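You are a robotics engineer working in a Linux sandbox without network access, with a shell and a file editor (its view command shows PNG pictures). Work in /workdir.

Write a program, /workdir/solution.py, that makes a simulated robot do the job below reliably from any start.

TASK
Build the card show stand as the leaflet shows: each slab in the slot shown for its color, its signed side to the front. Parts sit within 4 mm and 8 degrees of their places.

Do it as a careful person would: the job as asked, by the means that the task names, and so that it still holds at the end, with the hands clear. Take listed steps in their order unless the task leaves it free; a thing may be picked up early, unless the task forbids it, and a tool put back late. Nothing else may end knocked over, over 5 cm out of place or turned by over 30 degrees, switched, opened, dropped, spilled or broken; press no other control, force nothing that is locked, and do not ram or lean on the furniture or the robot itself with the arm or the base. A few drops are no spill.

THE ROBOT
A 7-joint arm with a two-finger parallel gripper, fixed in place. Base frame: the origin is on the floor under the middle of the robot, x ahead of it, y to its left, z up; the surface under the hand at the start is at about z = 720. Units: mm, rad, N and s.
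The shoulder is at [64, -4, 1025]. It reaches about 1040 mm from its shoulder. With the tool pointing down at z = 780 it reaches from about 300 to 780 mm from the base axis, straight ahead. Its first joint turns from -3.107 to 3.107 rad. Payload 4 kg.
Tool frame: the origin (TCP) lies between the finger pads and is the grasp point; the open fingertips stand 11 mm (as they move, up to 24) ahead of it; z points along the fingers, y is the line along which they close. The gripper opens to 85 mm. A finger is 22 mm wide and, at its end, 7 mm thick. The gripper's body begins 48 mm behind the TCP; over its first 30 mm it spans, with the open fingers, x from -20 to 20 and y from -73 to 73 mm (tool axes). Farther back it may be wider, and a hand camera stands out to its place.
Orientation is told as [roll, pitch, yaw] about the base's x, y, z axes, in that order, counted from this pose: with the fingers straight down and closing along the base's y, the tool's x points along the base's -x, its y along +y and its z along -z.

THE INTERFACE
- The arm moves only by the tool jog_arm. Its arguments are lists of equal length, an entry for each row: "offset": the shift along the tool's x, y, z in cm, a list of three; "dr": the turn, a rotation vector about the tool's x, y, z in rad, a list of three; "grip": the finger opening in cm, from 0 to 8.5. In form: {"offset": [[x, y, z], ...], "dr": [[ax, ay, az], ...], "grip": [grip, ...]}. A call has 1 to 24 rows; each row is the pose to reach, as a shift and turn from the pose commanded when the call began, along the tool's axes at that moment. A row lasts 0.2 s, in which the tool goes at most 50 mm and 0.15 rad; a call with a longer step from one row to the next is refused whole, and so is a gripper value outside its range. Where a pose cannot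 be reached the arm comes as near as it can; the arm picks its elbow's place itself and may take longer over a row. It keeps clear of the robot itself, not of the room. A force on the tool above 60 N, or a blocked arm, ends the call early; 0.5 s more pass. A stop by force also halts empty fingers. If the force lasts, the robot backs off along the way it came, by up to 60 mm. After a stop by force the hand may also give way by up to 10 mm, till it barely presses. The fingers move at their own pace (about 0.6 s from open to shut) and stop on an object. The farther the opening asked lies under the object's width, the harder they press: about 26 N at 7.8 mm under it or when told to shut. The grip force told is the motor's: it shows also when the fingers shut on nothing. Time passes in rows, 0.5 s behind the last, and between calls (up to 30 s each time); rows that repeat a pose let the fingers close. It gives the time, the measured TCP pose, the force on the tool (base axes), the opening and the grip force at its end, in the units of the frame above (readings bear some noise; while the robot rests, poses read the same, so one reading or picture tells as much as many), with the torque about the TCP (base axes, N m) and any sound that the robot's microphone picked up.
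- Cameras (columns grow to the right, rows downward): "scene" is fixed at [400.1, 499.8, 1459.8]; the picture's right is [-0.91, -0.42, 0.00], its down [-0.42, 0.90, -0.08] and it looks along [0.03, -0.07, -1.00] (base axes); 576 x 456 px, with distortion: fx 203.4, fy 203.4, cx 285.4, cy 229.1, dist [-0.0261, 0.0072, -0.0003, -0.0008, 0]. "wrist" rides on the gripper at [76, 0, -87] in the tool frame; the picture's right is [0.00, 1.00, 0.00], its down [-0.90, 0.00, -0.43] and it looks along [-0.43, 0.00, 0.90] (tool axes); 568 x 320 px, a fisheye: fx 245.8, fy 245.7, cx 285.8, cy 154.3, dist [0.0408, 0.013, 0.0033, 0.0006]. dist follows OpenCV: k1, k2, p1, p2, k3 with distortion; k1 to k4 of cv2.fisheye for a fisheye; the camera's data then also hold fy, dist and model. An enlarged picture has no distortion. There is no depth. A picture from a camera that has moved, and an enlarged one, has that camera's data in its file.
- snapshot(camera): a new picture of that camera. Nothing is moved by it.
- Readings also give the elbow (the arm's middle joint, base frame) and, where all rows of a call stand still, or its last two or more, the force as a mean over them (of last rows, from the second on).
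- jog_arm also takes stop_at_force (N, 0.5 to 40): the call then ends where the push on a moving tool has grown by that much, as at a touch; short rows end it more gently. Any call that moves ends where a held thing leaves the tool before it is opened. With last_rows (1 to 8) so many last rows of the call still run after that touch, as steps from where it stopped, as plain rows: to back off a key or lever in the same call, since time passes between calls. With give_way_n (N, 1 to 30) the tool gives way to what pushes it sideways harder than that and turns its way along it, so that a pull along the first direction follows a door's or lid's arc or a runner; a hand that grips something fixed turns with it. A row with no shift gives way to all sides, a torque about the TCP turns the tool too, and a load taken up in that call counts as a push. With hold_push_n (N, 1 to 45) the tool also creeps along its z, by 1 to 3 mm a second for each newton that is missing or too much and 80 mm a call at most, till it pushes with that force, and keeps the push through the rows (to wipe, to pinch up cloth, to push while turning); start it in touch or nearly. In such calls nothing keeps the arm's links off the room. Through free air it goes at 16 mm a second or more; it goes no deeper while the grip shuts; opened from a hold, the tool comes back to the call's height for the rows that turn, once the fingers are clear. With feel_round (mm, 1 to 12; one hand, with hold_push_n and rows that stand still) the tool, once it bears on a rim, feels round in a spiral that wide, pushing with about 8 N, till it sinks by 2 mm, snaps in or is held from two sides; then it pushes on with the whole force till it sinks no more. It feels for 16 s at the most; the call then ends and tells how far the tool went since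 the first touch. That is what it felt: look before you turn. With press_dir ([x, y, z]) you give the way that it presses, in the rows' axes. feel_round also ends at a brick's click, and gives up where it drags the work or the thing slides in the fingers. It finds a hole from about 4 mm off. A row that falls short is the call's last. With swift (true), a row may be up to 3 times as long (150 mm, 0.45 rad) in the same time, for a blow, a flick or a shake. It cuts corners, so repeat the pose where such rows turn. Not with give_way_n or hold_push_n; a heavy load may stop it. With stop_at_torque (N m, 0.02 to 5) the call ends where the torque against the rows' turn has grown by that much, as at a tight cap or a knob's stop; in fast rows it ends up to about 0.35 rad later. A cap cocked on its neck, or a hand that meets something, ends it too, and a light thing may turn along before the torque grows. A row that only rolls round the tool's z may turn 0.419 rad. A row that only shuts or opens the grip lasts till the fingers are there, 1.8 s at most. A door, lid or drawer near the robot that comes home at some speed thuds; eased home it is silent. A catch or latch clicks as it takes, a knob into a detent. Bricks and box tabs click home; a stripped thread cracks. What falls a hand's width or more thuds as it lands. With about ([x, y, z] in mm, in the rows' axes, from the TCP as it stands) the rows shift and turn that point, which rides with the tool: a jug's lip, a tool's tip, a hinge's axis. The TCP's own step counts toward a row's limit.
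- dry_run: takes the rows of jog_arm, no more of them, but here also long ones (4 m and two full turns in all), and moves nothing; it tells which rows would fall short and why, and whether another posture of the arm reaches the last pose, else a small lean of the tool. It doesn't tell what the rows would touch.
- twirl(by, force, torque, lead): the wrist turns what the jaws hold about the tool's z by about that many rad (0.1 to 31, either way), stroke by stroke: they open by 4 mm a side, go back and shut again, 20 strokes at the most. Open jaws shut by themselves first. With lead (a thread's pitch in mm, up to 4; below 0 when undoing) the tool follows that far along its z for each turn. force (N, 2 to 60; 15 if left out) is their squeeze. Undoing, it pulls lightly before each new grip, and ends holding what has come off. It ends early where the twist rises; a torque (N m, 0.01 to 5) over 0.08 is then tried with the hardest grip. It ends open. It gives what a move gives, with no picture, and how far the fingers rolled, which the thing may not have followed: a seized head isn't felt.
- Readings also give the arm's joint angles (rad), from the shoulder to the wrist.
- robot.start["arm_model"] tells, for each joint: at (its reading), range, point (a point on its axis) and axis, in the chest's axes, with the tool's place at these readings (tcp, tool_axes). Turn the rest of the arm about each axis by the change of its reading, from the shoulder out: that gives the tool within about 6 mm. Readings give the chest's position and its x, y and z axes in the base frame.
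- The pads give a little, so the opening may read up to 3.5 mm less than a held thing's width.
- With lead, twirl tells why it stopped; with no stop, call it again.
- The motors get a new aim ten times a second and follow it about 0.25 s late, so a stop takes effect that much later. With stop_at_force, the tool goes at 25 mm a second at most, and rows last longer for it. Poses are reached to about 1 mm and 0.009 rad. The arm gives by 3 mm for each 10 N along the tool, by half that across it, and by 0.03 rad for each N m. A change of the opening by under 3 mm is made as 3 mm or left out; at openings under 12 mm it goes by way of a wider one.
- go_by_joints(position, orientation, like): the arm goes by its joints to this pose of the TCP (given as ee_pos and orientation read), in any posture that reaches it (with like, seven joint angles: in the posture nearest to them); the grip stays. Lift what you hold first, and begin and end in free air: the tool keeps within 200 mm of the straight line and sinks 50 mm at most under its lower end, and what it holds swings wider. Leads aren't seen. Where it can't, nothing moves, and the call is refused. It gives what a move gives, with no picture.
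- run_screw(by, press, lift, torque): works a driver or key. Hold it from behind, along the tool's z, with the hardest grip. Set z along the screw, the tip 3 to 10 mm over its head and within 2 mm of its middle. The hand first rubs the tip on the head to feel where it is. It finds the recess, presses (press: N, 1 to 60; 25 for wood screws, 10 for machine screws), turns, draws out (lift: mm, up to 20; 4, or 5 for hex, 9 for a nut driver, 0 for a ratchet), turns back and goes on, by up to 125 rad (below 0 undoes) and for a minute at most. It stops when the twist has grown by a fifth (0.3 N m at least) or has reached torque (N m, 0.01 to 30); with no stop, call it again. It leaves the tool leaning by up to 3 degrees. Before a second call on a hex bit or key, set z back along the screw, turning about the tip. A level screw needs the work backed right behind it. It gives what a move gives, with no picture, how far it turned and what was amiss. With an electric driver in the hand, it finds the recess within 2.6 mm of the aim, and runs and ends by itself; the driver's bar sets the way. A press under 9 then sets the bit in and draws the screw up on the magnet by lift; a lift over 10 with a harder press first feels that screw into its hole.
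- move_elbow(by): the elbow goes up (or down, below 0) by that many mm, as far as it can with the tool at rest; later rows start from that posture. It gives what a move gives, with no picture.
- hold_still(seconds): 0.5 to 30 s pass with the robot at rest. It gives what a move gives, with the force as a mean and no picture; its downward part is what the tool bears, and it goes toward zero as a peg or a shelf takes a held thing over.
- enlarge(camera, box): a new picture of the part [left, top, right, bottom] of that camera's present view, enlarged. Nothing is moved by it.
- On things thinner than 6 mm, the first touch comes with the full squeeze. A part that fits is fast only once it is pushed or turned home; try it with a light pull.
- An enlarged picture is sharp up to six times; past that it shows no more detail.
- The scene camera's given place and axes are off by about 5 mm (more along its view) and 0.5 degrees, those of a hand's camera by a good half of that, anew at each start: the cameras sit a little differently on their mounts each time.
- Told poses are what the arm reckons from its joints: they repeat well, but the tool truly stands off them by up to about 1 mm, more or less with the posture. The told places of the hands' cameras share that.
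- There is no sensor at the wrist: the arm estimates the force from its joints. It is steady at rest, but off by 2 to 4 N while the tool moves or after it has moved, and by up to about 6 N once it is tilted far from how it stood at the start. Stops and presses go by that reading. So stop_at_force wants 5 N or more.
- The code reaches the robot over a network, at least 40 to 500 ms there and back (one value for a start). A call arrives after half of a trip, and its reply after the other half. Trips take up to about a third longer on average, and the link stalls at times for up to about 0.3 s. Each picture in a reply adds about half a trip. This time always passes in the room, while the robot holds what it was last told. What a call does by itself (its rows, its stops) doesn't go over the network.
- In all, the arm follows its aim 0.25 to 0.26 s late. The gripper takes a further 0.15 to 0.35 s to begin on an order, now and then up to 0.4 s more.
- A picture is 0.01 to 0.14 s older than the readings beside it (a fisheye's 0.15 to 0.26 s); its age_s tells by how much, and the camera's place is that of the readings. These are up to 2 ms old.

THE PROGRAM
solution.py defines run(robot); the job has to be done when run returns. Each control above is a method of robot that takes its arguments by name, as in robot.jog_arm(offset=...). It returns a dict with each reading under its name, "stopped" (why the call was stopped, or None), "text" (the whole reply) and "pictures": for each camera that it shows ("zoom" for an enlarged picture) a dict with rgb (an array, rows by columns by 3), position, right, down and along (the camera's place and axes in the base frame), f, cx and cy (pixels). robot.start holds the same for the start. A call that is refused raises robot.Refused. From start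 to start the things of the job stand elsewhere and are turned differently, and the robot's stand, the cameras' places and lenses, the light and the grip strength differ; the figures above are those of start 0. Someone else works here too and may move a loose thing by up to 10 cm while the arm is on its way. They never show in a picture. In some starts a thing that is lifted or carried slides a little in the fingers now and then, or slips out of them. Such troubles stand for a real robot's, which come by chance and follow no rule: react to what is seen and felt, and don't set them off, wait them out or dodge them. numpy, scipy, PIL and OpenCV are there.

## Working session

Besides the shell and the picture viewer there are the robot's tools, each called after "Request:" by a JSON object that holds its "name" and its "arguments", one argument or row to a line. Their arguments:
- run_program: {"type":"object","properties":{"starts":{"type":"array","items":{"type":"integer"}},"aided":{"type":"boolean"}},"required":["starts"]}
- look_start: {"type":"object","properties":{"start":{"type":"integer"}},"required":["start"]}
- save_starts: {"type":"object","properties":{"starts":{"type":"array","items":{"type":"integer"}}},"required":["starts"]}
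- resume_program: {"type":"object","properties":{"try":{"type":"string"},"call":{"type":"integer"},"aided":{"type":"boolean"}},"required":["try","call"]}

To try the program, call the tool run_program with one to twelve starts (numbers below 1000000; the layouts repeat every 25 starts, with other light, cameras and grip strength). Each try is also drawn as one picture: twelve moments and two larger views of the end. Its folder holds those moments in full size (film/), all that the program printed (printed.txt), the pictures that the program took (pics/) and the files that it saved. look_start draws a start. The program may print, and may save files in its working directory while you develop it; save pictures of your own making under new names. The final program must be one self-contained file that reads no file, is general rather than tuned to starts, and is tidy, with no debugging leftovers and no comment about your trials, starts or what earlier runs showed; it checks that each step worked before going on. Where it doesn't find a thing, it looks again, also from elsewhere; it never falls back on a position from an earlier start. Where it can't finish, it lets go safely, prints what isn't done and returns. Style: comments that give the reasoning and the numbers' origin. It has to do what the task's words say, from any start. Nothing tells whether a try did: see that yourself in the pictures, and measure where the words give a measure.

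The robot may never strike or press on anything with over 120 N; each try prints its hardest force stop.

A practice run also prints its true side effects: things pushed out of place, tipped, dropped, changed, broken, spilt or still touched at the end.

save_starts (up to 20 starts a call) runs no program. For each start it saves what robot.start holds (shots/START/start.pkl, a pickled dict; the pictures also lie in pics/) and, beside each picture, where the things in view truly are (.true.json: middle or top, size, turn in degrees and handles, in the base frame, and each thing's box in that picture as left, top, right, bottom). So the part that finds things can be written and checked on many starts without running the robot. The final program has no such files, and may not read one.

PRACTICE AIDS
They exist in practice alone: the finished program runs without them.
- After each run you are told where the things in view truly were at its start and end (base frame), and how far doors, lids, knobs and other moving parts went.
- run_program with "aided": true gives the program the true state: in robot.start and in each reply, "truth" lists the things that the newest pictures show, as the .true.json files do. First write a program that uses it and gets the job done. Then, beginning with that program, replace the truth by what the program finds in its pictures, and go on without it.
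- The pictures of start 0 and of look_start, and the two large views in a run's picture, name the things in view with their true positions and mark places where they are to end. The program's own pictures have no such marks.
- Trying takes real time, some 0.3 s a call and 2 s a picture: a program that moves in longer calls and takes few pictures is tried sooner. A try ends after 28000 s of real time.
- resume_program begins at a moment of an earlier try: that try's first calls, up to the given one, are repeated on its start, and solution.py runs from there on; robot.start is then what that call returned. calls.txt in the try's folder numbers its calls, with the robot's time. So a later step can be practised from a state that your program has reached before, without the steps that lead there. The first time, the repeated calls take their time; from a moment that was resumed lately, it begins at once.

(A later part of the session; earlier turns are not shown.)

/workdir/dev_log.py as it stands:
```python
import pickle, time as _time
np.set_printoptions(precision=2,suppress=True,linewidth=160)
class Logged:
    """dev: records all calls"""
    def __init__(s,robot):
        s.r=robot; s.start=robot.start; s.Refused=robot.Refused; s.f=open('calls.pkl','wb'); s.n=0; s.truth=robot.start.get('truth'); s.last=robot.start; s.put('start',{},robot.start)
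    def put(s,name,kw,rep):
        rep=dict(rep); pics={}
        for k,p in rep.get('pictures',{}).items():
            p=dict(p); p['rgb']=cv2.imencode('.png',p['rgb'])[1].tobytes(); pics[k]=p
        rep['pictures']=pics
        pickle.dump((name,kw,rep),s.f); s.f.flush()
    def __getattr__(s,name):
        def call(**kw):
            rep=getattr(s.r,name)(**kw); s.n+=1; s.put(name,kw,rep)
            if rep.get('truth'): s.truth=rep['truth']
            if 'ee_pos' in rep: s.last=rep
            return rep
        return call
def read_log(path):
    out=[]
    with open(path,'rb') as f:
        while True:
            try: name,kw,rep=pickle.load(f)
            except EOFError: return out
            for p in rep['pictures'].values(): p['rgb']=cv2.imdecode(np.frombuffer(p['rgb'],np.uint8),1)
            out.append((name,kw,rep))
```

```bash
cd /workdir && ls && wc -l src/*.py dev_*.py && cat mk.sh build.py && cat src/a_geom.py src/b_parts.py
```

```text
Z0.pkl
build.py
cal0.npy
cal0.py
cal1.py
cam.py
dev_log.py
dev_overlay.py
dev_trace.py
lib.py
meas.py
mk.sh
montage.py
mot.py
pics
runs
shots
solution.py
src
start0
t1.py
t10.py
t11.py
t12.py
t2.py
t3.py
t4.py
t5.py
t6.py
t7.py
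t8.py
t9.py
truthsum.py
x1.py
  213 src/a_geom.py
  172 src/b_parts.py
  427 src/c_vision.py
  209 src/d_motion.py
  176 src/e_plan.py
  347 src/f_build.py
   27 dev_log.py
   19 dev_overlay.py
   58 dev_trace.py
 1648 total
python3 build.py dev_overlay.py dev_log.py dev_trace.py "$@"
import sys,glob
parts=sorted(glob.glob('/workdir/src/*.py'))
s=''.join(open(p).read() for p in parts)
for extra in sys.argv[1:]: s+='\n\n'+open(extra).read()
open('/workdir/solution.py','w').write(s)
compile(s,'solution.py','exec'); print(len(s.splitlines()),'lines')
"""Builds the card show stand from its kit, in the order of the leaflet.

Every part is a small box model. The models are laid over the cameras' pictures
to find the parts, to see how they sit in the fingers and to check them once they
are in place; the same boxes tell whether a grasp or a path is clear.
Units are mm, rad and N. A pose is a 4 x 4 matrix.
"""
import functools
import itertools

import cv2
import numpy as np
from scipy.ndimage import gaussian_filter1d, map_coordinates
from scipy.spatial.transform import Rotation

# ----------------------------------------------------------------------------
# Poses
# ----------------------------------------------------------------------------
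X, Y, Z = np.eye(3)
inv = np.linalg.inv
norm = np.linalg.norm


def frame(at=(0, 0, 0), turn=(0, 0, 0)):
    """The pose with this origin and this rotation vector."""
    pose = np.eye(4)
    pose[:3, :3] = Rotation.from_rotvec(np.array(turn, float)).as_matrix()
    pose[:3, 3] = at
    return pose


def put(pose, points):
    """Points given in a pose's axes, in its parent's axes."""
    return np.asarray(points, float) @ pose[:3, :3].T + pose[:3, 3]


def shifted(pose, by):
    return frame(by) @ pose


def turned(pose, turn, about):
    """The pose after a turn about a point, both given in the parent's axes."""
    return frame(about, turn) @ frame(-np.asarray(about, float)) @ pose


def turn_of(pose):
    return Rotation.from_matrix(pose[:3, :3]).as_rotvec()


def heading(vector):
    return np.arctan2(vector[1], vector[0])


def wrap(angle):
    return (angle + np.pi) % (2 * np.pi) - np.pi


def unit(vectors):
    return vectors / (norm(vectors, axis=-1, keepdims=True) + 1e-12)


def between(a, b, share):
    """The pose that share of the way from a to b."""
    step = inv(a) @ b
    return a @ frame(step[:3, 3] * share, turn_of(step) * share)


# ----------------------------------------------------------------------------
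# Solids made of boxes
# ----------------------------------------------------------------------------
class Solid:
    """A set of boxes, each a pose and three half sizes."""

    def __init__(self, boxes=()):
        self.poses = np.array([b[0] for b in boxes], float).reshape(-1, 4, 4)
        self.halves = np.array([b[1] for b in boxes], float).reshape(-1, 3)
        self._dots = None

    def at(self, pose):
        moved = Solid(list(zip(pose @ self.poses, self.halves)))
        if self._dots is not None:
            moved._dots = put(pose, self._dots)
        return moved

    def __add__(self, other):
        both = Solid(list(zip(self.poses, self.halves)) + list(zip(other.poses, other.halves)))
        both._dots = np.vstack([self.dots(), other.dots()])
        return both

    def dots(self):
        """Points along all edges: boxes first touch with a corner or an edge."""
        if self._dots is None:
            found = [np.zeros((0, 3))]
            for pose, half in zip(self.poses, self.halves):
                gap = 3.0 if half.min() < 16 else 8.0
                for axis in range(3):
                    count = int(np.ceil(2 * half[axis] / gap)) + 1
                    for signs in itertools.product((-1, 1), repeat=2):
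                        line = np.tile(np.insert(signs, axis, 0) * half, (count, 1))
                        line[:, axis] = np.linspace(-half[axis], half[axis], count)
                        found.append(put(pose, line))
            self._dots = np.vstack(found)
        return self._dots

    def local(self, points):
        """The points in every box's own axes: boxes x points x 3."""
        return (points[None] - self.poses[:, None, :3, 3]) @ self.poses[:, :3, :3]

    def distance(self, points):
        """From each point to the nearest box; below 0 inside."""
        if not len(self.halves) or not len(points):
            return np.full(len(points), np.inf)
        out = np.abs(self.local(points)) - self.halves[:, None]
        return (norm(np.maximum(out, 0), axis=2) + np.minimum(out.max(2), 0)).min(0)

    def near(self, low, high):
        """Those of the boxes that reach into this upright block of space."""
        span = np.einsum("bij,bj->bi", np.abs(self.poses[:, :3, :3]), self.halves)
        middle = self.poses[:, :3, 3]
        keep = np.all((middle + span > low) & (middle - span < high), axis=1)
        return Solid(list(zip(self.poses[keep], self.halves[keep])))

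    def gap(self, other, enough=30.0):
        """The clearance between two solids, counted up to `enough`."""
        least = enough
        for a, b in ((self, other), (other, self)):
            dots = np.ascontiguousarray(a.dots().T)
            if not dots.size:
                break
            b = b.near(dots.min(1) - enough, dots.max(1) + enough)
            for pose, half in zip(b.poses, b.halves):
                out = np.abs(pose[:3, :3].T @ (dots - pose[:3, 3:])) - half[:, None]
                most = out.max(0)
                close = most < max(least, 0)
                if close.any():
                    apart = norm(np.maximum(out[:, close], 0), axis=0) + np.minimum(most[close], 0)
                    least = min(least, apart.min())
            if not len(b.halves):
                break
        return least

    def hides(self, eye, points, grow=0.0):
        """Which points lie behind a box, seen from the eye."""
        if not len(self.halves) or not len(points):
            return np.zeros(len(points), bool)
        start = self.local(eye[None])
        way = self.local(points) - start + 1e-9
        half = self.halves[:, None] + grow
        a, b = (-half - start) / way, (half - start) / way
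        enter, leave = np.minimum(a, b).max(2), np.maximum(a, b).min(2)
        return ((enter < leave) & (enter < 1) & (leave > 0)).any(0)


def box(x, y, z):
    """An upright box from three ranges; a single number stands for +- that much."""
    low, high = np.array([(-r, r) if np.isscalar(r) else r for r in (x, y, z)], float).T
    return frame((low + high) / 2), (high - low) / 2


# ----------------------------------------------------------------------------
# The hand
# ----------------------------------------------------------------------------
CAMERA_AT = np.array([76.0, 0.0, -87.0])      # in the tool's axes, as specified
CAMERA_AXES = np.array([[0, 1, 0], [-0.903, 0, -0.43], [-0.43, 0, 0.903]]).T   # right, down, along
FULL_OPEN = 85.0


def linkage(width):
    """Fingertip z and the (y, z) of a finger's joints at this opening.

    Each finger rides on a parallelogram. Its link lengths give the specified
    outline: tips 11 mm (open) to 24 mm (shut) ahead of the TCP, y up to 73 mm.
    """
    inward = (FULL_OPEN - width) / 2
    forward = np.sqrt(57.5 ** 2 - (37 - inward) ** 2) - 44
    swing = np.arctan2(37, 44) - np.arctan2(37 - inward, 44 + forward)
    knuckle = (30.6 + 31.7 * np.cos(swing - 0.117), -83.5 + 31.7 * np.sin(swing - 0.117))
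    outer = (68.2 - inward, forward - 40.0)
    inner = (50.2 - inward, forward - 33.5)
    return 11.0 + forward, knuckle, outer, inner


def link(a, b, side, half_x, radius):
    """The box round a link from a to b. Its ends are round, so they count half."""
    a, b = np.array([0, side * a[0], a[1]]), np.array([0, side * b[0], b[1]])
    lean = np.arctan2(-(b - a)[1], (b - a)[2])
    return frame((a + b) / 2, X * lean), (half_x, radius, norm(b - a) / 2 + radius / 2)


_hands = {}


def hand(width):
    """The gripper, its camera and the wrist, in the tool's axes."""
    width = int(round(np.clip(width, 0, FULL_OPEN)))
    if width not in _hands:
        tip, knuckle, outer, inner = linkage(width)
        # Measured on side views: palm, body, wrist, the camera with its bracket,
        # the wrist's own camera housing and the plug box on the far side.
        boxes = [box(15, 22, (-66, -48)), box(16, 42, (-96, -66)), box(37, 38, (-150, -96)),
                 box(46, 46, (-330, -150)), box((62, 98), 18, (-116, -80)),
                 box((30, 66), 8, (-127, -100)), box((30, 82), 52, (-190, -130)),
                 box((-55, -30), 19, (-122, -80))]
        for side in (-1, 1):
            pad = sorted((side * width / 2, side * (width / 2 + 7)))
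            back = sorted((side * (width / 2 + 7), side * (width / 2 + 13.5)))
            boxes += [box(11, pad, (tip - 37.5, tip)), box(7.5, back, (tip - 42, tip - 6)),
                      link(inner, outer, side, 13.5, 6), link(outer, knuckle, side, 13.5, 6),
                      link(knuckle, (30.6, -83.5), side, 13.5, 6),
                      link(inner, (13.2, -77.5), side, 19.5, 6)]
        _hands[width] = Solid(boxes)
        _hands[width].dots()
    return _hands[width]


# ----------------------------------------------------------------------------
# The kit. Sizes were measured with the hand camera. In every part x runs along
# the stand, y from its front to its back and z up.
# ----------------------------------------------------------------------------
TABLE = 720.0
BASE_TOP, FOAM_TOP, RACK_FLOOR = TABLE + 24, TABLE + 20, TABLE + 6
POST_X, SLOT_X, ROW = 103.0, 44.0, 58.0       # holes and slots from the middle; row pitch
TALL, SHORT = 115.0, 50.0                     # posts, from shoulder to shoulder
FOOT, TENON, CHAMFER = 15.0, 18.0, 1.2        # their lower and upper tenons
RAIL_HIGH, SLOT_DEEP, SLAB_HIGH, CAP = 22.0, 15.0, 136.0, 28.0
SLOT = (81.5, 7.5)

# Hues in degrees, with the table's wood balanced to TABLE_RGB, and how far they stray.
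TABLE_RGB = np.array([200.0, 172.0, 120.0])
HUES = {"red": (354, 13), "orange": (24, 11), "yellow": (50, 11), "green": (135, 35),
        "blue": (220, 20), "purple": (272, 25), "walnut": (13, 13), "oak": (37, 14)}


class Shape:
    """A kind of part: the room that it takes and the edges that a camera can see."""

    def __init__(self, kind, colour, width=0.0, depth=0.0, tip=0.0):
        """width: between the fingers. depth: of its joint. tip: the z that enters first."""
        self.kind, self.colour = kind, colour
        self.width, self.depth, self.tip = width, depth, Z * tip
        self.boxes, self.opaque, self.samples = [], [], []

    def edge(self, a, b, first, second, gap, radius=0.0, rim=False, faint=False):
        """Samples along an edge; first and second are the normals of its faces."""
        count = max(4, int(norm(b - a) / gap))
        margin = min(0.2, 2.5 / norm(b - a))
        number = len(self.samples)
        for share in np.linspace(margin, 1 - margin, count):
            self.samples.append([*(a + (b - a) * share), *unit(b - a), *first, *second,
                                 radius, rim, faint, number])

    def block(self, x, y, z, gap, radius=0.0, skip=(), faint=False):
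        """Adds a box. Edges of the faces in skip, as (axis, sign), adjoin another box."""
        pose, half = box(x, y, z)
        self.boxes.append((pose, half))
        if not faint:
            self.opaque.append((pose, half - 0.3 * radius - 0.15))
        axes = np.eye(3)
        for along in range(3):
            i, j = [k for k in range(3) if k != along]
            for si, sj in itertools.product((-1, 1), repeat=2):
                if (i, si) not in skip and (j, sj) not in skip:
                    middle = pose[:3, 3] + si * half[i] * axes[i] + sj * half[j] * axes[j]
                    reach = half[along] * axes[along]
                    self.edge(middle - reach, middle + reach, si * axes[i], sj * axes[j],
                              gap, radius, faint=faint)
        return self

    def hole(self, x, y, z, size, face=Z):
        """Adds the rim of a hole, which shows as a step into the dark."""
        middle = np.array([x, y, z], float)
        for out, along, far, long in ((X, Y, *size), (Y, X, *size[::-1])):
            for sign in (-1, 1):
                side = middle + sign * out * far / 2
                self.edge(side - along * long / 2, side + along * long / 2, face, -sign * out,
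                          5.0, rim=True)
        return self

    def done(self):
        table = np.array(self.samples, float)
        self.point, self.tangent, self.first, self.second = np.split(table[:, :12], 4, axis=1)
        self.radius, self.rim, self.faint = table[:, 12], table[:, 13] > 0, table[:, 14] > 0
        self.edge_number = table[:, 15].astype(int)
        self.solid, self.body = Solid(self.boxes), Solid(self.opaque)
        dots = self.solid.dots()
        self.low, self.high = dots.min(0), dots.max(0)
        self.middle = (self.low + self.high) / 2
        return self


def base_shape():
    """Origin: the middle of its top."""
    shape = Shape("base", "walnut").block(125, 85, (-24, 0), 9, skip=[(2, -1)])
    for side in (-1, 1):
        shape.hole(side * SLOT_X, -ROW, 0, SLOT)
        for y in (0, ROW):
            shape.hole(side * POST_X, y, 0, (12.7, 12.7))
    return shape.done()


def post_shape(length):
    """Origin: the middle of its lower shoulder. A tenon's outline ends at its chamfer."""
    shape = Shape("post", "oak", 20, FOOT, -FOOT).block(10, 10, (0, length), 3, radius=1.0)
    shape.block(4, 4, (length, length + TENON - CHAMFER), 2.5, skip=[(2, -1)])
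    return shape.block(6, 6, (CHAMFER - FOOT, 0), 2.5, skip=[(2, 1)]).done()


def rail_shape():
    """Origin: the middle of its underside. The end holes go right through."""
    shape = Shape("rail", "walnut", 30, TENON).block(119, 15, (0, RAIL_HIGH), 6)
    for side in (-1, 1):
        shape.hole(side * SLOT_X, 0, RAIL_HIGH, SLOT)
        shape.hole(side * POST_X, 0, RAIL_HIGH, (8.8, 8.8))
        shape.hole(side * POST_X, 0, 0, (8.8, 8.8), face=-Z)
    return shape.done()


def slab_shape(colour):
    """Origin: the middle of its foot. A clear case under a coloured cap; signed side -y."""
    shape = Shape("slab", colour, 6.5, SLOT_DEEP)
    shape.block(40, 3.2, (SLAB_HIGH - CAP, SLAB_HIGH), 3, radius=0.8)
    return shape.block(40, 3, (0, SLAB_HIGH - CAP), 8, skip=[(2, 1)], faint=True).done()


def assembly(members):
    """One shape out of several, each with its pose in the whole."""
    shape = Shape("base", "walnut")
    for member, pose in members:
        shape.boxes += [(pose @ p, half) for p, half in member.boxes]
        shape.opaque += [(pose @ p, half) for p, half in member.opaque]
        table = np.array(member.samples, float)
        table[:, :12] = (table[:, :12].reshape(-1, 4, 3) @ pose[:3, :3].T).reshape(-1, 12)
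        table[:, :3] += pose[:3, 3]
        table[:, 15] += len(shape.samples)
        shape.samples += table.tolist()
    return shape.done()


def upright(pose):
    return pose[2, 2] > 0.9


def holder(shape, pose):
    """What hides the foot of a standing post or slab, in the part's axes."""
    if shape.kind == "post" and upright(pose):
        return Solid([box(15, 15, (-20, -0.3))])
    if shape.kind == "slab" and upright(pose):
        return Solid([box(45, 8, (-2, 22))])
    return Solid()


class Part:
    """One thing of the kit. place: where it belongs, in the base's axes."""

    def __init__(self, name, shape, place, carrier=None):
        self.name, self.shape, self.place, self.carrier = name, shape, frame(place), carrier
        self.pose = None          # where it was last seen
        self.built = False
        self.side_known = shape.kind != "slab"

    def solid(self):
        return self.shape.solid.at(self.pose)

    def target(self):
        """Where it belongs in the room, going by the part that carries it."""
        return self.carrier.pose @ inv(self.carrier.place) @ self.place


def kit():
    """The base, and the other parts in the order of the leaflet's steps."""
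    base = Part("base", base_shape(), (0, 0, 0))
    parts, carriers = [], []
    for size, level, length, y in (("tall", "top", TALL, ROW), ("short", "middle", SHORT, 0)):
        post = post_shape(length)
        parts += [Part(f"{side} {size} post", post, (x, y, 0), base)
                  for side, x in (("left", -POST_X), ("right", POST_X))]
        parts.append(Part(f"{level} rail", parts[2].shape if carriers else rail_shape(),
                          (0, y, length), base))
        carriers.append((parts[-1], y, length + RAIL_HIGH))
    # The leaflet's colour key, from the back row to the front row, left to right.
    key = (("orange", "purple"), ("green", "blue"), ("red", "yellow"))
    for colours, (carrier, y, top) in zip(key, carriers + [(base, -ROW, 0)]):
        parts += [Part(f"{colour} slab", slab_shape(colour), (x, y, top - SLOT_DEEP), carrier)
                  for colour, x in zip(colours, (-SLOT_X, SLOT_X))]
    return base, parts
```

```bash
cd /workdir && cat src/c_vision.py
```

```text
# ----------------------------------------------------------------------------
# Pictures
# ----------------------------------------------------------------------------
class View:
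    """An enlarged picture of the hand camera. mount corrects the camera's told pose."""

    def __init__(self, picture, mount, tool, width, gain=None):
        self.rgb = picture["rgb"].astype(np.float32)
        self.size = np.array(self.rgb.shape[1::-1])
        self.focal, self.centre = picture["f"], np.array([picture["cx"], picture["cy"]], float)
        axes = np.array([picture["right"], picture["down"], picture["along"]], float).T
        self.told = frame(picture["position"], Rotation.from_matrix(axes).as_rotvec())
        self.pose, self.tool = self.told @ mount, tool
        # Of the hand, only the palm and the fingers can be in the way.
        self.fingers = hand(width).near((-20, -99, -95), (20, 99, 99)).at(tool)
        self.gain = np.ones(3) if gain is None else gain
        self._tones, self._colours = None, {}

    @property
    def eye(self):
        return self.pose[:3, 3]

    def pixels(self, points, pose=None):
        pose = self.pose if pose is None else pose
        seen = (np.asarray(points, float) - pose[:3, 3]) @ pose[:3, :3]
        return seen[..., :2] / np.maximum(seen[..., 2:], 1e-3) * self.focal + self.centre

    def at_height(self, pixels, z):
        """Where the rays through these pixels meet a level plane; nan if they do not."""
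        flat = (np.asarray(pixels, float) - self.centre) / self.focal
        rays = np.c_[flat, np.ones(len(flat))] @ self.pose[:3, :3].T
        far = (z - self.eye[2]) / np.where(rays[:, 2] < -1e-3, rays[:, 2], np.nan)
        return self.eye + rays * far[:, None]

    def shows(self, pixels, margin=2):
        return np.all((pixels > margin) & (pixels < self.size - 1 - margin), axis=-1)

    def grain(self, point):
        """The size of a pixel at that point, in mm."""
        return (point - self.eye) @ self.pose[:3, 2] / self.focal

    def lookup(self, layer, pixels):
        column = np.clip(np.rint(pixels[..., 0]), 0, self.size[0] - 1).astype(int)
        row = np.clip(np.rint(pixels[..., 1]), 0, self.size[1] - 1).astype(int)
        return layer[row, column]

    @property
    def tones(self):
        """Log brightness and two log colour ratios: edges then look alike in any light.

        Colour counts more, as shadows change mostly the brightness.
        """
        if self._tones is None:
            r, g, b = np.log(cv2.GaussianBlur(self.rgb, (0, 0), 0.6) + 14).transpose(2, 0, 1)
            self._tones = np.dstack([(r + g + b) / 3, 1.6 * (r - g), (r + g) / 2 - b])
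        return self._tones

    def colour(self, name):
        """How much each pixel looks like this colour, from 0 to 1."""
        if name not in self._colours:
            rgb = cv2.GaussianBlur(self.rgb, (0, 0), 0.7) * self.gain.astype(np.float32)
            hue, saturation, value = cv2.split(cv2.cvtColor(rgb / 255, cv2.COLOR_RGB2HSV))
            middle, spread = HUES[name]
            off = np.abs((hue - middle + 180) % 360 - 180) / spread
            # The table's wood has a saturation of 0.4, and hues near it need more to count.
            least = {"orange": 0.52, "yellow": 0.52, "oak": 0.42, "walnut": 0.15}.get(name, 0.17)
            self._colours[name] = (np.clip((1.25 - off) / 0.5, 0, 1)
                                   * np.clip((saturation - least) / 0.12, 0, 1)
                                   * np.clip((value - 0.06) / 0.06, 0, 1))
        return self._colours[name]

    def balance(self):
        """Channel gains that undo the colour cast, taken from the table's wood."""
        hue, saturation, value = cv2.split(cv2.cvtColor(self.rgb / 255, cv2.COLOR_RGB2HSV))
        wood = ((hue > 25) & (hue < 58) & (saturation > 0.2) & (saturation < 0.6)
                & (value > 0.3) & (value < 0.97))
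        if wood.sum() < 500:
            return np.ones(3)
        gain = TABLE_RGB / np.median(self.rgb[wood], axis=0)
        return gain / gain.mean()


# ----------------------------------------------------------------------------
# Laying a model over a picture
# ----------------------------------------------------------------------------
def outline(shape, eyes, chosen=slice(None)):
    """The edges as seen from each eye (given in the part's axes).

    Returns their points, the direction from the part (or from a hole's rim) outward
    across the line of sight, whether they face the eye, and whether they stand against
    what is behind the part rather than between two of its faces.
    """
    point, tangent = shape.point[chosen], shape.tangent[chosen]
    first, second, rim = shape.first[chosen], shape.second[chosen], shape.rim[chosen]
    sight = unit(eyes[:, None] - point)
    a, b = (sight * first).sum(-1), (sight * second).sum(-1)
    facing = np.where(rim, a > 0.25, (a > 0.02) | (b > 0.02))
    border = rim | (a <= 0.02) | (b <= 0.02)
    corner = np.where(rim[:, None], second, first + second)
    across = unit(np.cross(tangent, sight))
    across *= np.where((across * corner).sum(-1, keepdims=True) < 0, -1, 1)
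    # A rounded edge shows where the line of sight grazes it.
    graze = np.where(border[..., None], across, unit(corner))
    return point + shape.radius[chosen, None] * (graze - corner), across, facing, border


def contrast(view, shape, poses, step, by_colour=False, chosen=None):
    """For many poses at once: how strongly the picture changes across the model's edges.

    The two sides are probed `step` mm off, so a pose that far out still scores.
    """
    if chosen is None:
        chosen = np.flatnonzero(~shape.faint)
    layer = view.colour(shape.colour) if by_colour else view.tones
    scores = []
    for batch in np.array_split(poses, 1 + len(poses) * len(chosen) // 200000):
        turns, places = batch[:, :3, :3], batch[:, :3, 3]
        eyes = np.einsum("kji,kj->ki", turns, view.eye - places)
        point, across, facing, border = outline(shape, eyes, chosen)
        point = point @ turns.transpose(0, 2, 1) + places[:, None]
        across = across @ turns.transpose(0, 2, 1)
        reach = np.maximum(step, 1.2 * view.grain(point))[..., None]
        inner = view.pixels(point - across * np.minimum(reach, 3.0 if shape.kind == "slab" else 99))
        outer = view.pixels(point + across * reach)
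        inside, outside = view.lookup(layer, inner), view.lookup(layer, outer)
        rim = shape.rim[chosen]
        if by_colour:
            bright = view.tones[..., 0]
            darker = np.clip((view.lookup(bright, inner) - view.lookup(bright, outer)) / 0.5, 0, 1)
            value = np.where(rim, inside * darker, inside - outside)
        else:
            change = np.where(rim, inside[..., 0] - outside[..., 0], norm(inside - outside, axis=-1))
            value = np.clip(change, 0, None) / (np.abs(change) + 0.25)
        counted = facing & border
        scores.append((value * counted * view.shows(outer)).sum(1) / (counted.sum(1) + 1e-6))
    return np.concatenate(scores)


def scatter(pose, pivot, steps):
    """The pose moved by each row of steps: a shift and a turn about the pivot, in its own axes."""
    moves = np.tile(np.eye(4), (len(steps), 1, 1))
    moves[:, :3, :3] = Rotation.from_rotvec(steps[:, 3:]).as_matrix()
    moves[:, :3, 3] = steps[:, :3] + pivot - moves[:, :3, :3] @ pivot
    return pose @ moves


def visible(view, shape, pose, others):
    """The edge samples that nothing hides: their numbers, points, outward directions, kinds."""
    eye = put(inv(pose), view.eye)
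    point, across, facing, border = (a[0] for a in outline(shape, eye[None]))
    chosen = np.flatnonzero(facing & view.shows(view.pixels(put(pose, point)), 4))
    there = put(pose, point[chosen])
    lifted = point[chosen] + 0.5 * unit(eye - point[chosen])
    hidden = (shape.body.hides(eye, lifted) | view.fingers.hides(view.eye, there, 0.8)
              | others.hides(view.eye, put(pose, lifted), 0.2))
    chosen = chosen[~hidden]
    return chosen, point[chosen], across[chosen], border[chosen]


def climb(view, shape, pose, spread, others=Solid(), pivot=None, by_colour=False):
    """The best-scoring pose within the spread (shifts and turns in the part's axes)."""
    chosen = visible(view, shape, pose, others)[0]
    chosen = chosen[~shape.faint[chosen]]
    if len(chosen) < 8:
        return pose, 0.0
    chosen = chosen[::1 + len(chosen) // 110]
    pivot = shape.point[chosen].mean(0) if pivot is None else pivot
    spread = np.array(spread, float)
    lever = np.median(norm(shape.point[chosen] - pivot, axis=1))
    size = max(spread[:3].max(), spread[3:].max() * lever)
    dice = np.random.default_rng(0)
    steps = dice.uniform(-1, 1, (1500, 6)) * spread
    steps[0] = 0
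    for shrink in (0.22, 0.11, 0.055, 0.03):
        score = contrast(view, shape, scatter(pose, pivot, steps), max(0.4, size * shrink),
                         by_colour, chosen)
        # Among equals, the pose nearest to the expected one wins.
        score -= 0.02 * ((steps / (spread + 1e-9)) ** 2).max(1)
        best = steps[np.argsort(-score)[:12]]
        steps = np.repeat(best, 40, axis=0) + dice.normal(0, 0.7, (480, 6)) * spread * shrink
        steps[::40] = best
    return scatter(pose, pivot, best[:1])[0], score.max()


class Sighting:
    """The picture's edges near the model's, found to a fraction of a pixel."""

    def __init__(self, view, shape, pose, others, reach):
        self.view = view
        chosen, self.point, across, self.border = visible(view, shape, pose, others)
        self.rim, self.faint = shape.rim[chosen], shape.faint[chosen]
        # The samples of one edge share its errors: together they count as two or three.
        number = shape.edge_number[chosen]
        count = np.bincount(number)[number]
        self.share = 3 / (count + 4)
        there = put(pose, self.point)
        at = view.pixels(there)
        along = unit(view.pixels(put(pose, self.point + shape.tangent[chosen])) - at)
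        self.normal = along[:, ::-1] * [1, -1]
        outward = view.pixels(put(pose, self.point + across)) - at
        self.normal *= np.where((outward * self.normal).sum(1, keepdims=True) < 0, -1, 1)
        self.grain = view.grain(there)
        self.found, self.strength = at, np.zeros(len(at))
        if not len(at):
            return
        limit = np.maximum(reach / self.grain, 1.5)[:, None]
        span = max(np.ceil(limit.max()) + 2, 8)
        offsets = np.arange(-span, span + 0.1, 0.5)
        line = at[:, None] + self.normal[:, None] * offsets[:, None]
        strip = np.stack([line + along[:, None] * k for k in (-1.5, 0, 1.5)])
        profile = np.stack([map_coordinates(view.tones[..., c], [strip[..., 1], strip[..., 0]],
                                            order=1, mode="nearest").mean(0) for c in range(3)], -1)
        # Log tones pull an edge toward its dark side, so it is located on plain ones.
        plain = np.stack([map_coordinates(view.rgb[..., c], [strip[..., 1], strip[..., 0]],
                                          order=1, mode="nearest").mean(0) for c in range(3)], -1)
        slope = 2 * gaussian_filter1d(profile, 1.4, axis=1, order=1)
        steep = norm(gaussian_filter1d(plain, 1.6, axis=1, order=1), axis=-1)
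        strength = np.where(self.rim[:, None], -slope[..., 0], norm(slope, axis=-1))
        peak = (steep >= np.roll(steep, 1, 1)) & (steep > np.roll(steep, -1, 1))
        merit = np.clip(strength, 0, 0.15) * peak * np.clip(1 - 0.7 * (offsets / limit) ** 2, 0, 1)
        merit[np.abs(offsets) > limit] = 0
        rows, top = np.arange(len(at)), np.clip(merit.argmax(1), 1, len(offsets) - 2)
        left, middle, right = (steep[rows, top + k] for k in (-1, 0, 1))
        fraction = np.clip(0.5 * (left - right) / (left - 2 * middle + right - 1e-9), -1, 1)
        self.found = at + self.normal * (offsets[top] + 0.5 * fraction)[:, None]
        # The picture's grain, as the slope in the calmer stretches of the same line.
        calm = np.percentile(norm(slope, axis=-1), 25, axis=1)
        self.strength = np.where(merit[rows, top] > 0, strength[rows, top] - 1.5 * calm, 0)

    def misses(self, pose, camera=None):
        """From each model edge to the edge found, in mm."""
        at = self.view.pixels(put(pose, self.point), camera)
        return ((self.found - at) * self.normal).sum(1) * self.grain

    def weights(self):
        """One over each miss's scatter. Noise gives slopes of 0.01 a pixel, edges 0.03 to 0.3."""
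        scatter_mm = np.hypot(0.3 * self.grain, 0.12) * np.where(self.border, 1, 2.5)
        return np.clip((self.strength - 0.008) / 0.035, 0, 1) / scatter_mm

    def agreement(self, pose):
        """How much of the model's firm outline the picture confirms, and of how much."""
        firm = (self.border & ~self.faint) * np.sqrt(self.share)
        near = np.abs(self.misses(pose)) < np.maximum(0.6, 0.9 * self.grain)
        return firm @ (near & (self.strength > 0.018)), firm.sum()


def solve(misses, seen, prior, start, tolerance):
    """Robust least squares with a Gaussian prior of these widths round zero.

    misses gives the misses of the sightings `seen`; those well over the tolerance (mm)
    are taken for other edges and count less and less.
    """
    weights = np.concatenate([s.weights() for s in seen])
    share = np.concatenate([s.share for s in seen])
    grain = np.concatenate([s.grain for s in seen])
    values, free = start.copy(), np.flatnonzero(prior > 0)
    for ease in (1.0, 0.7, 0.5, 0.4):
        now = misses(values)
        slopes = np.zeros((len(now), len(free)))
        for column, k in enumerate(free):
            nudged = values.copy()
            nudged[k] += prior[k] * 1e-3
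            slopes[:, column] = (misses(nudged) - now) / 1e-3
        trust = share * weights ** 2 / (1 + (now / np.maximum(tolerance * ease, grain)) ** 2) ** 2
        normal = slopes.T @ (slopes * trust[:, None]) + np.eye(len(free))
        pull = slopes.T @ (now * trust) + values[free] / prior[free]
        values[free] -= np.linalg.solve(normal, pull) * prior[free]
    return values


def fit(views, shape, pose, prior, others=Solid(), pivot=None, reach=2.5, start=None):
    """Refines a pose that is right to within `reach` mm.

    prior: how far it may be out (shifts, turns; 0 is fixed). Returns the pose and the
    share of its edges that the pictures confirm.
    """
    pivot = shape.middle if pivot is None else pivot
    prior, values = np.array(prior, float), np.zeros(6)
    if start is not None:
        move = inv(pose) @ start
        values = np.r_[put(move, pivot) - pivot, turn_of(move)] * (prior > 0)

    def moved(step):
        return scatter(pose, pivot, step[None])[0]

    for limit in (reach, min(reach, 1.5), min(reach, 1.0)):
        seen = [Sighting(view, shape, moved(values), others, limit) for view in views]
        if sum((s.weights() > 0).sum() for s in seen) < 8:
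            return pose, 0.0
        values = solve(lambda step: np.concatenate([s.misses(moved(step)) for s in seen]),
                       seen, prior, values, limit)
    good, total = np.sum([s.agreement(moved(values)) for s in seen], axis=0)
    return moved(values), good / max(total, 6)


def candidates(view, shape, lying, others=Solid(), around=None, within=None, count=3):
    """Searches a picture for a part that lies like this pose, at any place and heading."""
    mask = view.colour(shape.colour) > 0.5
    if len(rows) < 5:
        return []
    corners = put(lying, shape.solid.dots())
    anchor = put(lying, shape.point[~shape.faint].mean(0))
    spots = view.at_height(np.c_[columns, rows], anchor[2])
    far = norm(spots[:, :2], axis=1)
    spots = spots[(far > 280) & (far < 950)]             # the table within reach
    if around is not None:
        spots = spots[norm(spots[:, :2] - around[:2], axis=1) < within]
    if not len(spots):
        return []
    extent = np.ptp(corners[:, :2], axis=0)
    cell = 9.0 if shape.kind == "base" else 5.0 if shape.kind == "rail" else 3.5
    while True:
        cells = np.unique(np.rint(spots[:, :2] / cell), axis=0) * cell
        if len(cells) <= 2500:
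            break
        cell *= 1.2
    upright = lying[2, 2] > 0.9
    period = np.pi / 2 if shape.kind == "post" and upright else np.pi if upright else 2 * np.pi
    turn = min(0.2, 2.6 * cell / extent.max())
    poses = np.array([turned(lying, Z * a, anchor) for a in np.arange(0, period, turn)])
    poses = np.repeat(poses[None], len(cells), axis=0)
    poses[..., :2, 3] += (cells - anchor[:2])[:, None]
    poses = poses.reshape(-1, 4, 4)
    chosen = np.flatnonzero(~shape.faint & ~shape.rim
                            & (put(lying, shape.point)[:, 2] > corners[:, 2].min() + FOOT + 0.5
                               if shape.kind == "post" and upright else True))
    score = contrast(view, shape, poses, 0.8 * cell, True, chosen[::1 + len(chosen) // 48])
    up = np.abs(lying[2, :3]) > 0.9                       # the part's own upward axis
    spread = np.r_[1.5 * cell * ~up, 1.5 * turn * up]
    found = []
    places = poses[:, :3, :3] @ shape.middle + poses[:, :3, 3]
    for _ in range(2 * count):
        best = score.argmax()
        if score[best] < 0.1:
            break
        flips = (0, np.pi) if shape.kind == "base" else (0,)
        found.append(max((climb(view, shape, turned(poses[best], Z * a, places[best]), spread,
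                                others, by_colour=True) for a in flips), key=lambda f: f[1]))
        score[norm(places - places[best], axis=1) < max(20, extent.min() * 0.7)] = 0
    return sorted(found, key=lambda f: -f[1])[:count]


def support(view, shape, pose, others):
    """What share of the part's outline the view shows, and how well its colour ends there."""
    chosen, point, across, border = visible(view, shape, pose, others)
    firm = border & ~shape.faint[chosen] & ~shape.rim[chosen]
    _, _, facing, outer = outline(shape, put(inv(pose), view.eye)[None])
    whole = (facing & outer & ~shape.faint & ~shape.rim).sum()
    if firm.sum() < 8:
        return 0.0, 0.0
    inside, outside = (view.lookup(view.colour(shape.colour),
                                   view.pixels(put(pose, point[firm] + off * across[firm])))
                       for off in (-2.5, 4.0))
    return firm.sum() / whole, np.clip(inside - outside, 0, 1).mean()


def resting(pose, shift, turn, sag=0.5):
    """A prior for a part that rests on something: it may slide, and turn about the vertical."""
    up = np.abs(pose[2, :3]) > 0.9
    return np.r_[np.where(up, sag, shift), np.where(up, turn, 0.004 * sag)]


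def confirm(views, shape, pose, others):
    """The pose refined on all views that show the part, and how well they bear it out."""
    rated = [(view, *support(view, shape, pose, others)) for view in views]
    rated = [r for r in rated if r[1] > 0.3]
    if not rated:
        return pose, 0.0
    pose = fit([r[0] for r in rated], shape, pose, resting(pose, 4, 0.08), others, reach=4)[0]
    # Between views the arm's reckoning is out by a millimetre, so each gets that much slack.
    marks = []
    for view, _, _ in rated:
        own, mark = fit([view], shape, pose, resting(pose, 1, 0.01), others)
        marks.append(mark * min(1, support(view, shape, own, others)[1] / 0.4))
    # What only one view shows, or only in part, counts less.
    shares = np.array([r[1] for r in rated])
    return pose, shares @ marks / (shares.sum() + 0.4)


def find(views, shape, lyings, others, wanted=1, around=None, within=None):
    """The poses of the `wanted` best-confirmed parts of this shape, with their marks."""
    def middle(pose):
        return put(pose, shape.middle)

    tried, found = [], []
    for lying in lyings:
        socket = holder(shape, lying)
        for view in sorted(views, key=lambda v: -v.colour(shape.colour).sum()):
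            for pose, score in candidates(view, shape, lying, others, around, within, wanted + 2):
                same = any(norm(middle(pose) - middle(p)) < 3 and pose[:3, 0] @ p[:3, 0] > 0.99
                           for p in tried)
                if score > 0.3 and not same:
                    tried.append(pose)
                    pose, mark = confirm(views, shape, pose, others + socket.at(pose))
                    if mark > 0.45 and others.distance(middle(pose)[None])[0] > 0:
                        found.append((pose, mark))
            found.sort(key=lambda f: -f[1])
            found = [f for k, f in enumerate(found)
                     if all(norm(middle(f[0]) - middle(g[0])) > 20 for g in found[:k])]
            if len(found) >= wanted and found[wanted - 1][1] > 0.68:
                return found[:wanted]
    return found[:wanted]


def signed_side(view, shape, pose, others):
    """1 if a slab's -y side is the signed one, -1 if the other is, 0 if the view can't tell.

    That side has a white label on the lower half of the cap; the back is plain. The label's
    place is compared with the band above it, so that glare on the cap does not deceive.
    """
    pose, mark = fit([view], shape, pose, [2, 1, 0.5, 0.02, 0.002, 0.03], others, np.zeros(3))
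    squareness = unit(view.eye - put(pose, Z * SLAB_HIGH)) @ pose[:3, 1]
    side = int(np.sign(squareness))
    spots = put(pose, list(itertools.product(np.linspace(-26, 26, 14), [3.5 * side],
                                             SLAB_HIGH - CAP + np.array([7, 11, 23]))))
    pixels = view.pixels(spots)
    seen = view.shows(pixels) & ~(others + view.fingers).hides(view.eye, spots, 1.0)
    seen = seen.reshape(-1, 3).all(1)
    if mark < 0.5 or abs(squareness) < 0.35 or seen.sum() < 7:
        return 0
    hues = view.lookup(view.tones, pixels)[:, 1:].reshape(-1, 3, 2)[seen]
    band = np.median(hues[:, 2], axis=0)
    left = np.median(hues[:, :2] @ band) / (band @ band)      # the share of the colour left
    return side if left > 0.72 else -side if left < 0.5 else 0
```

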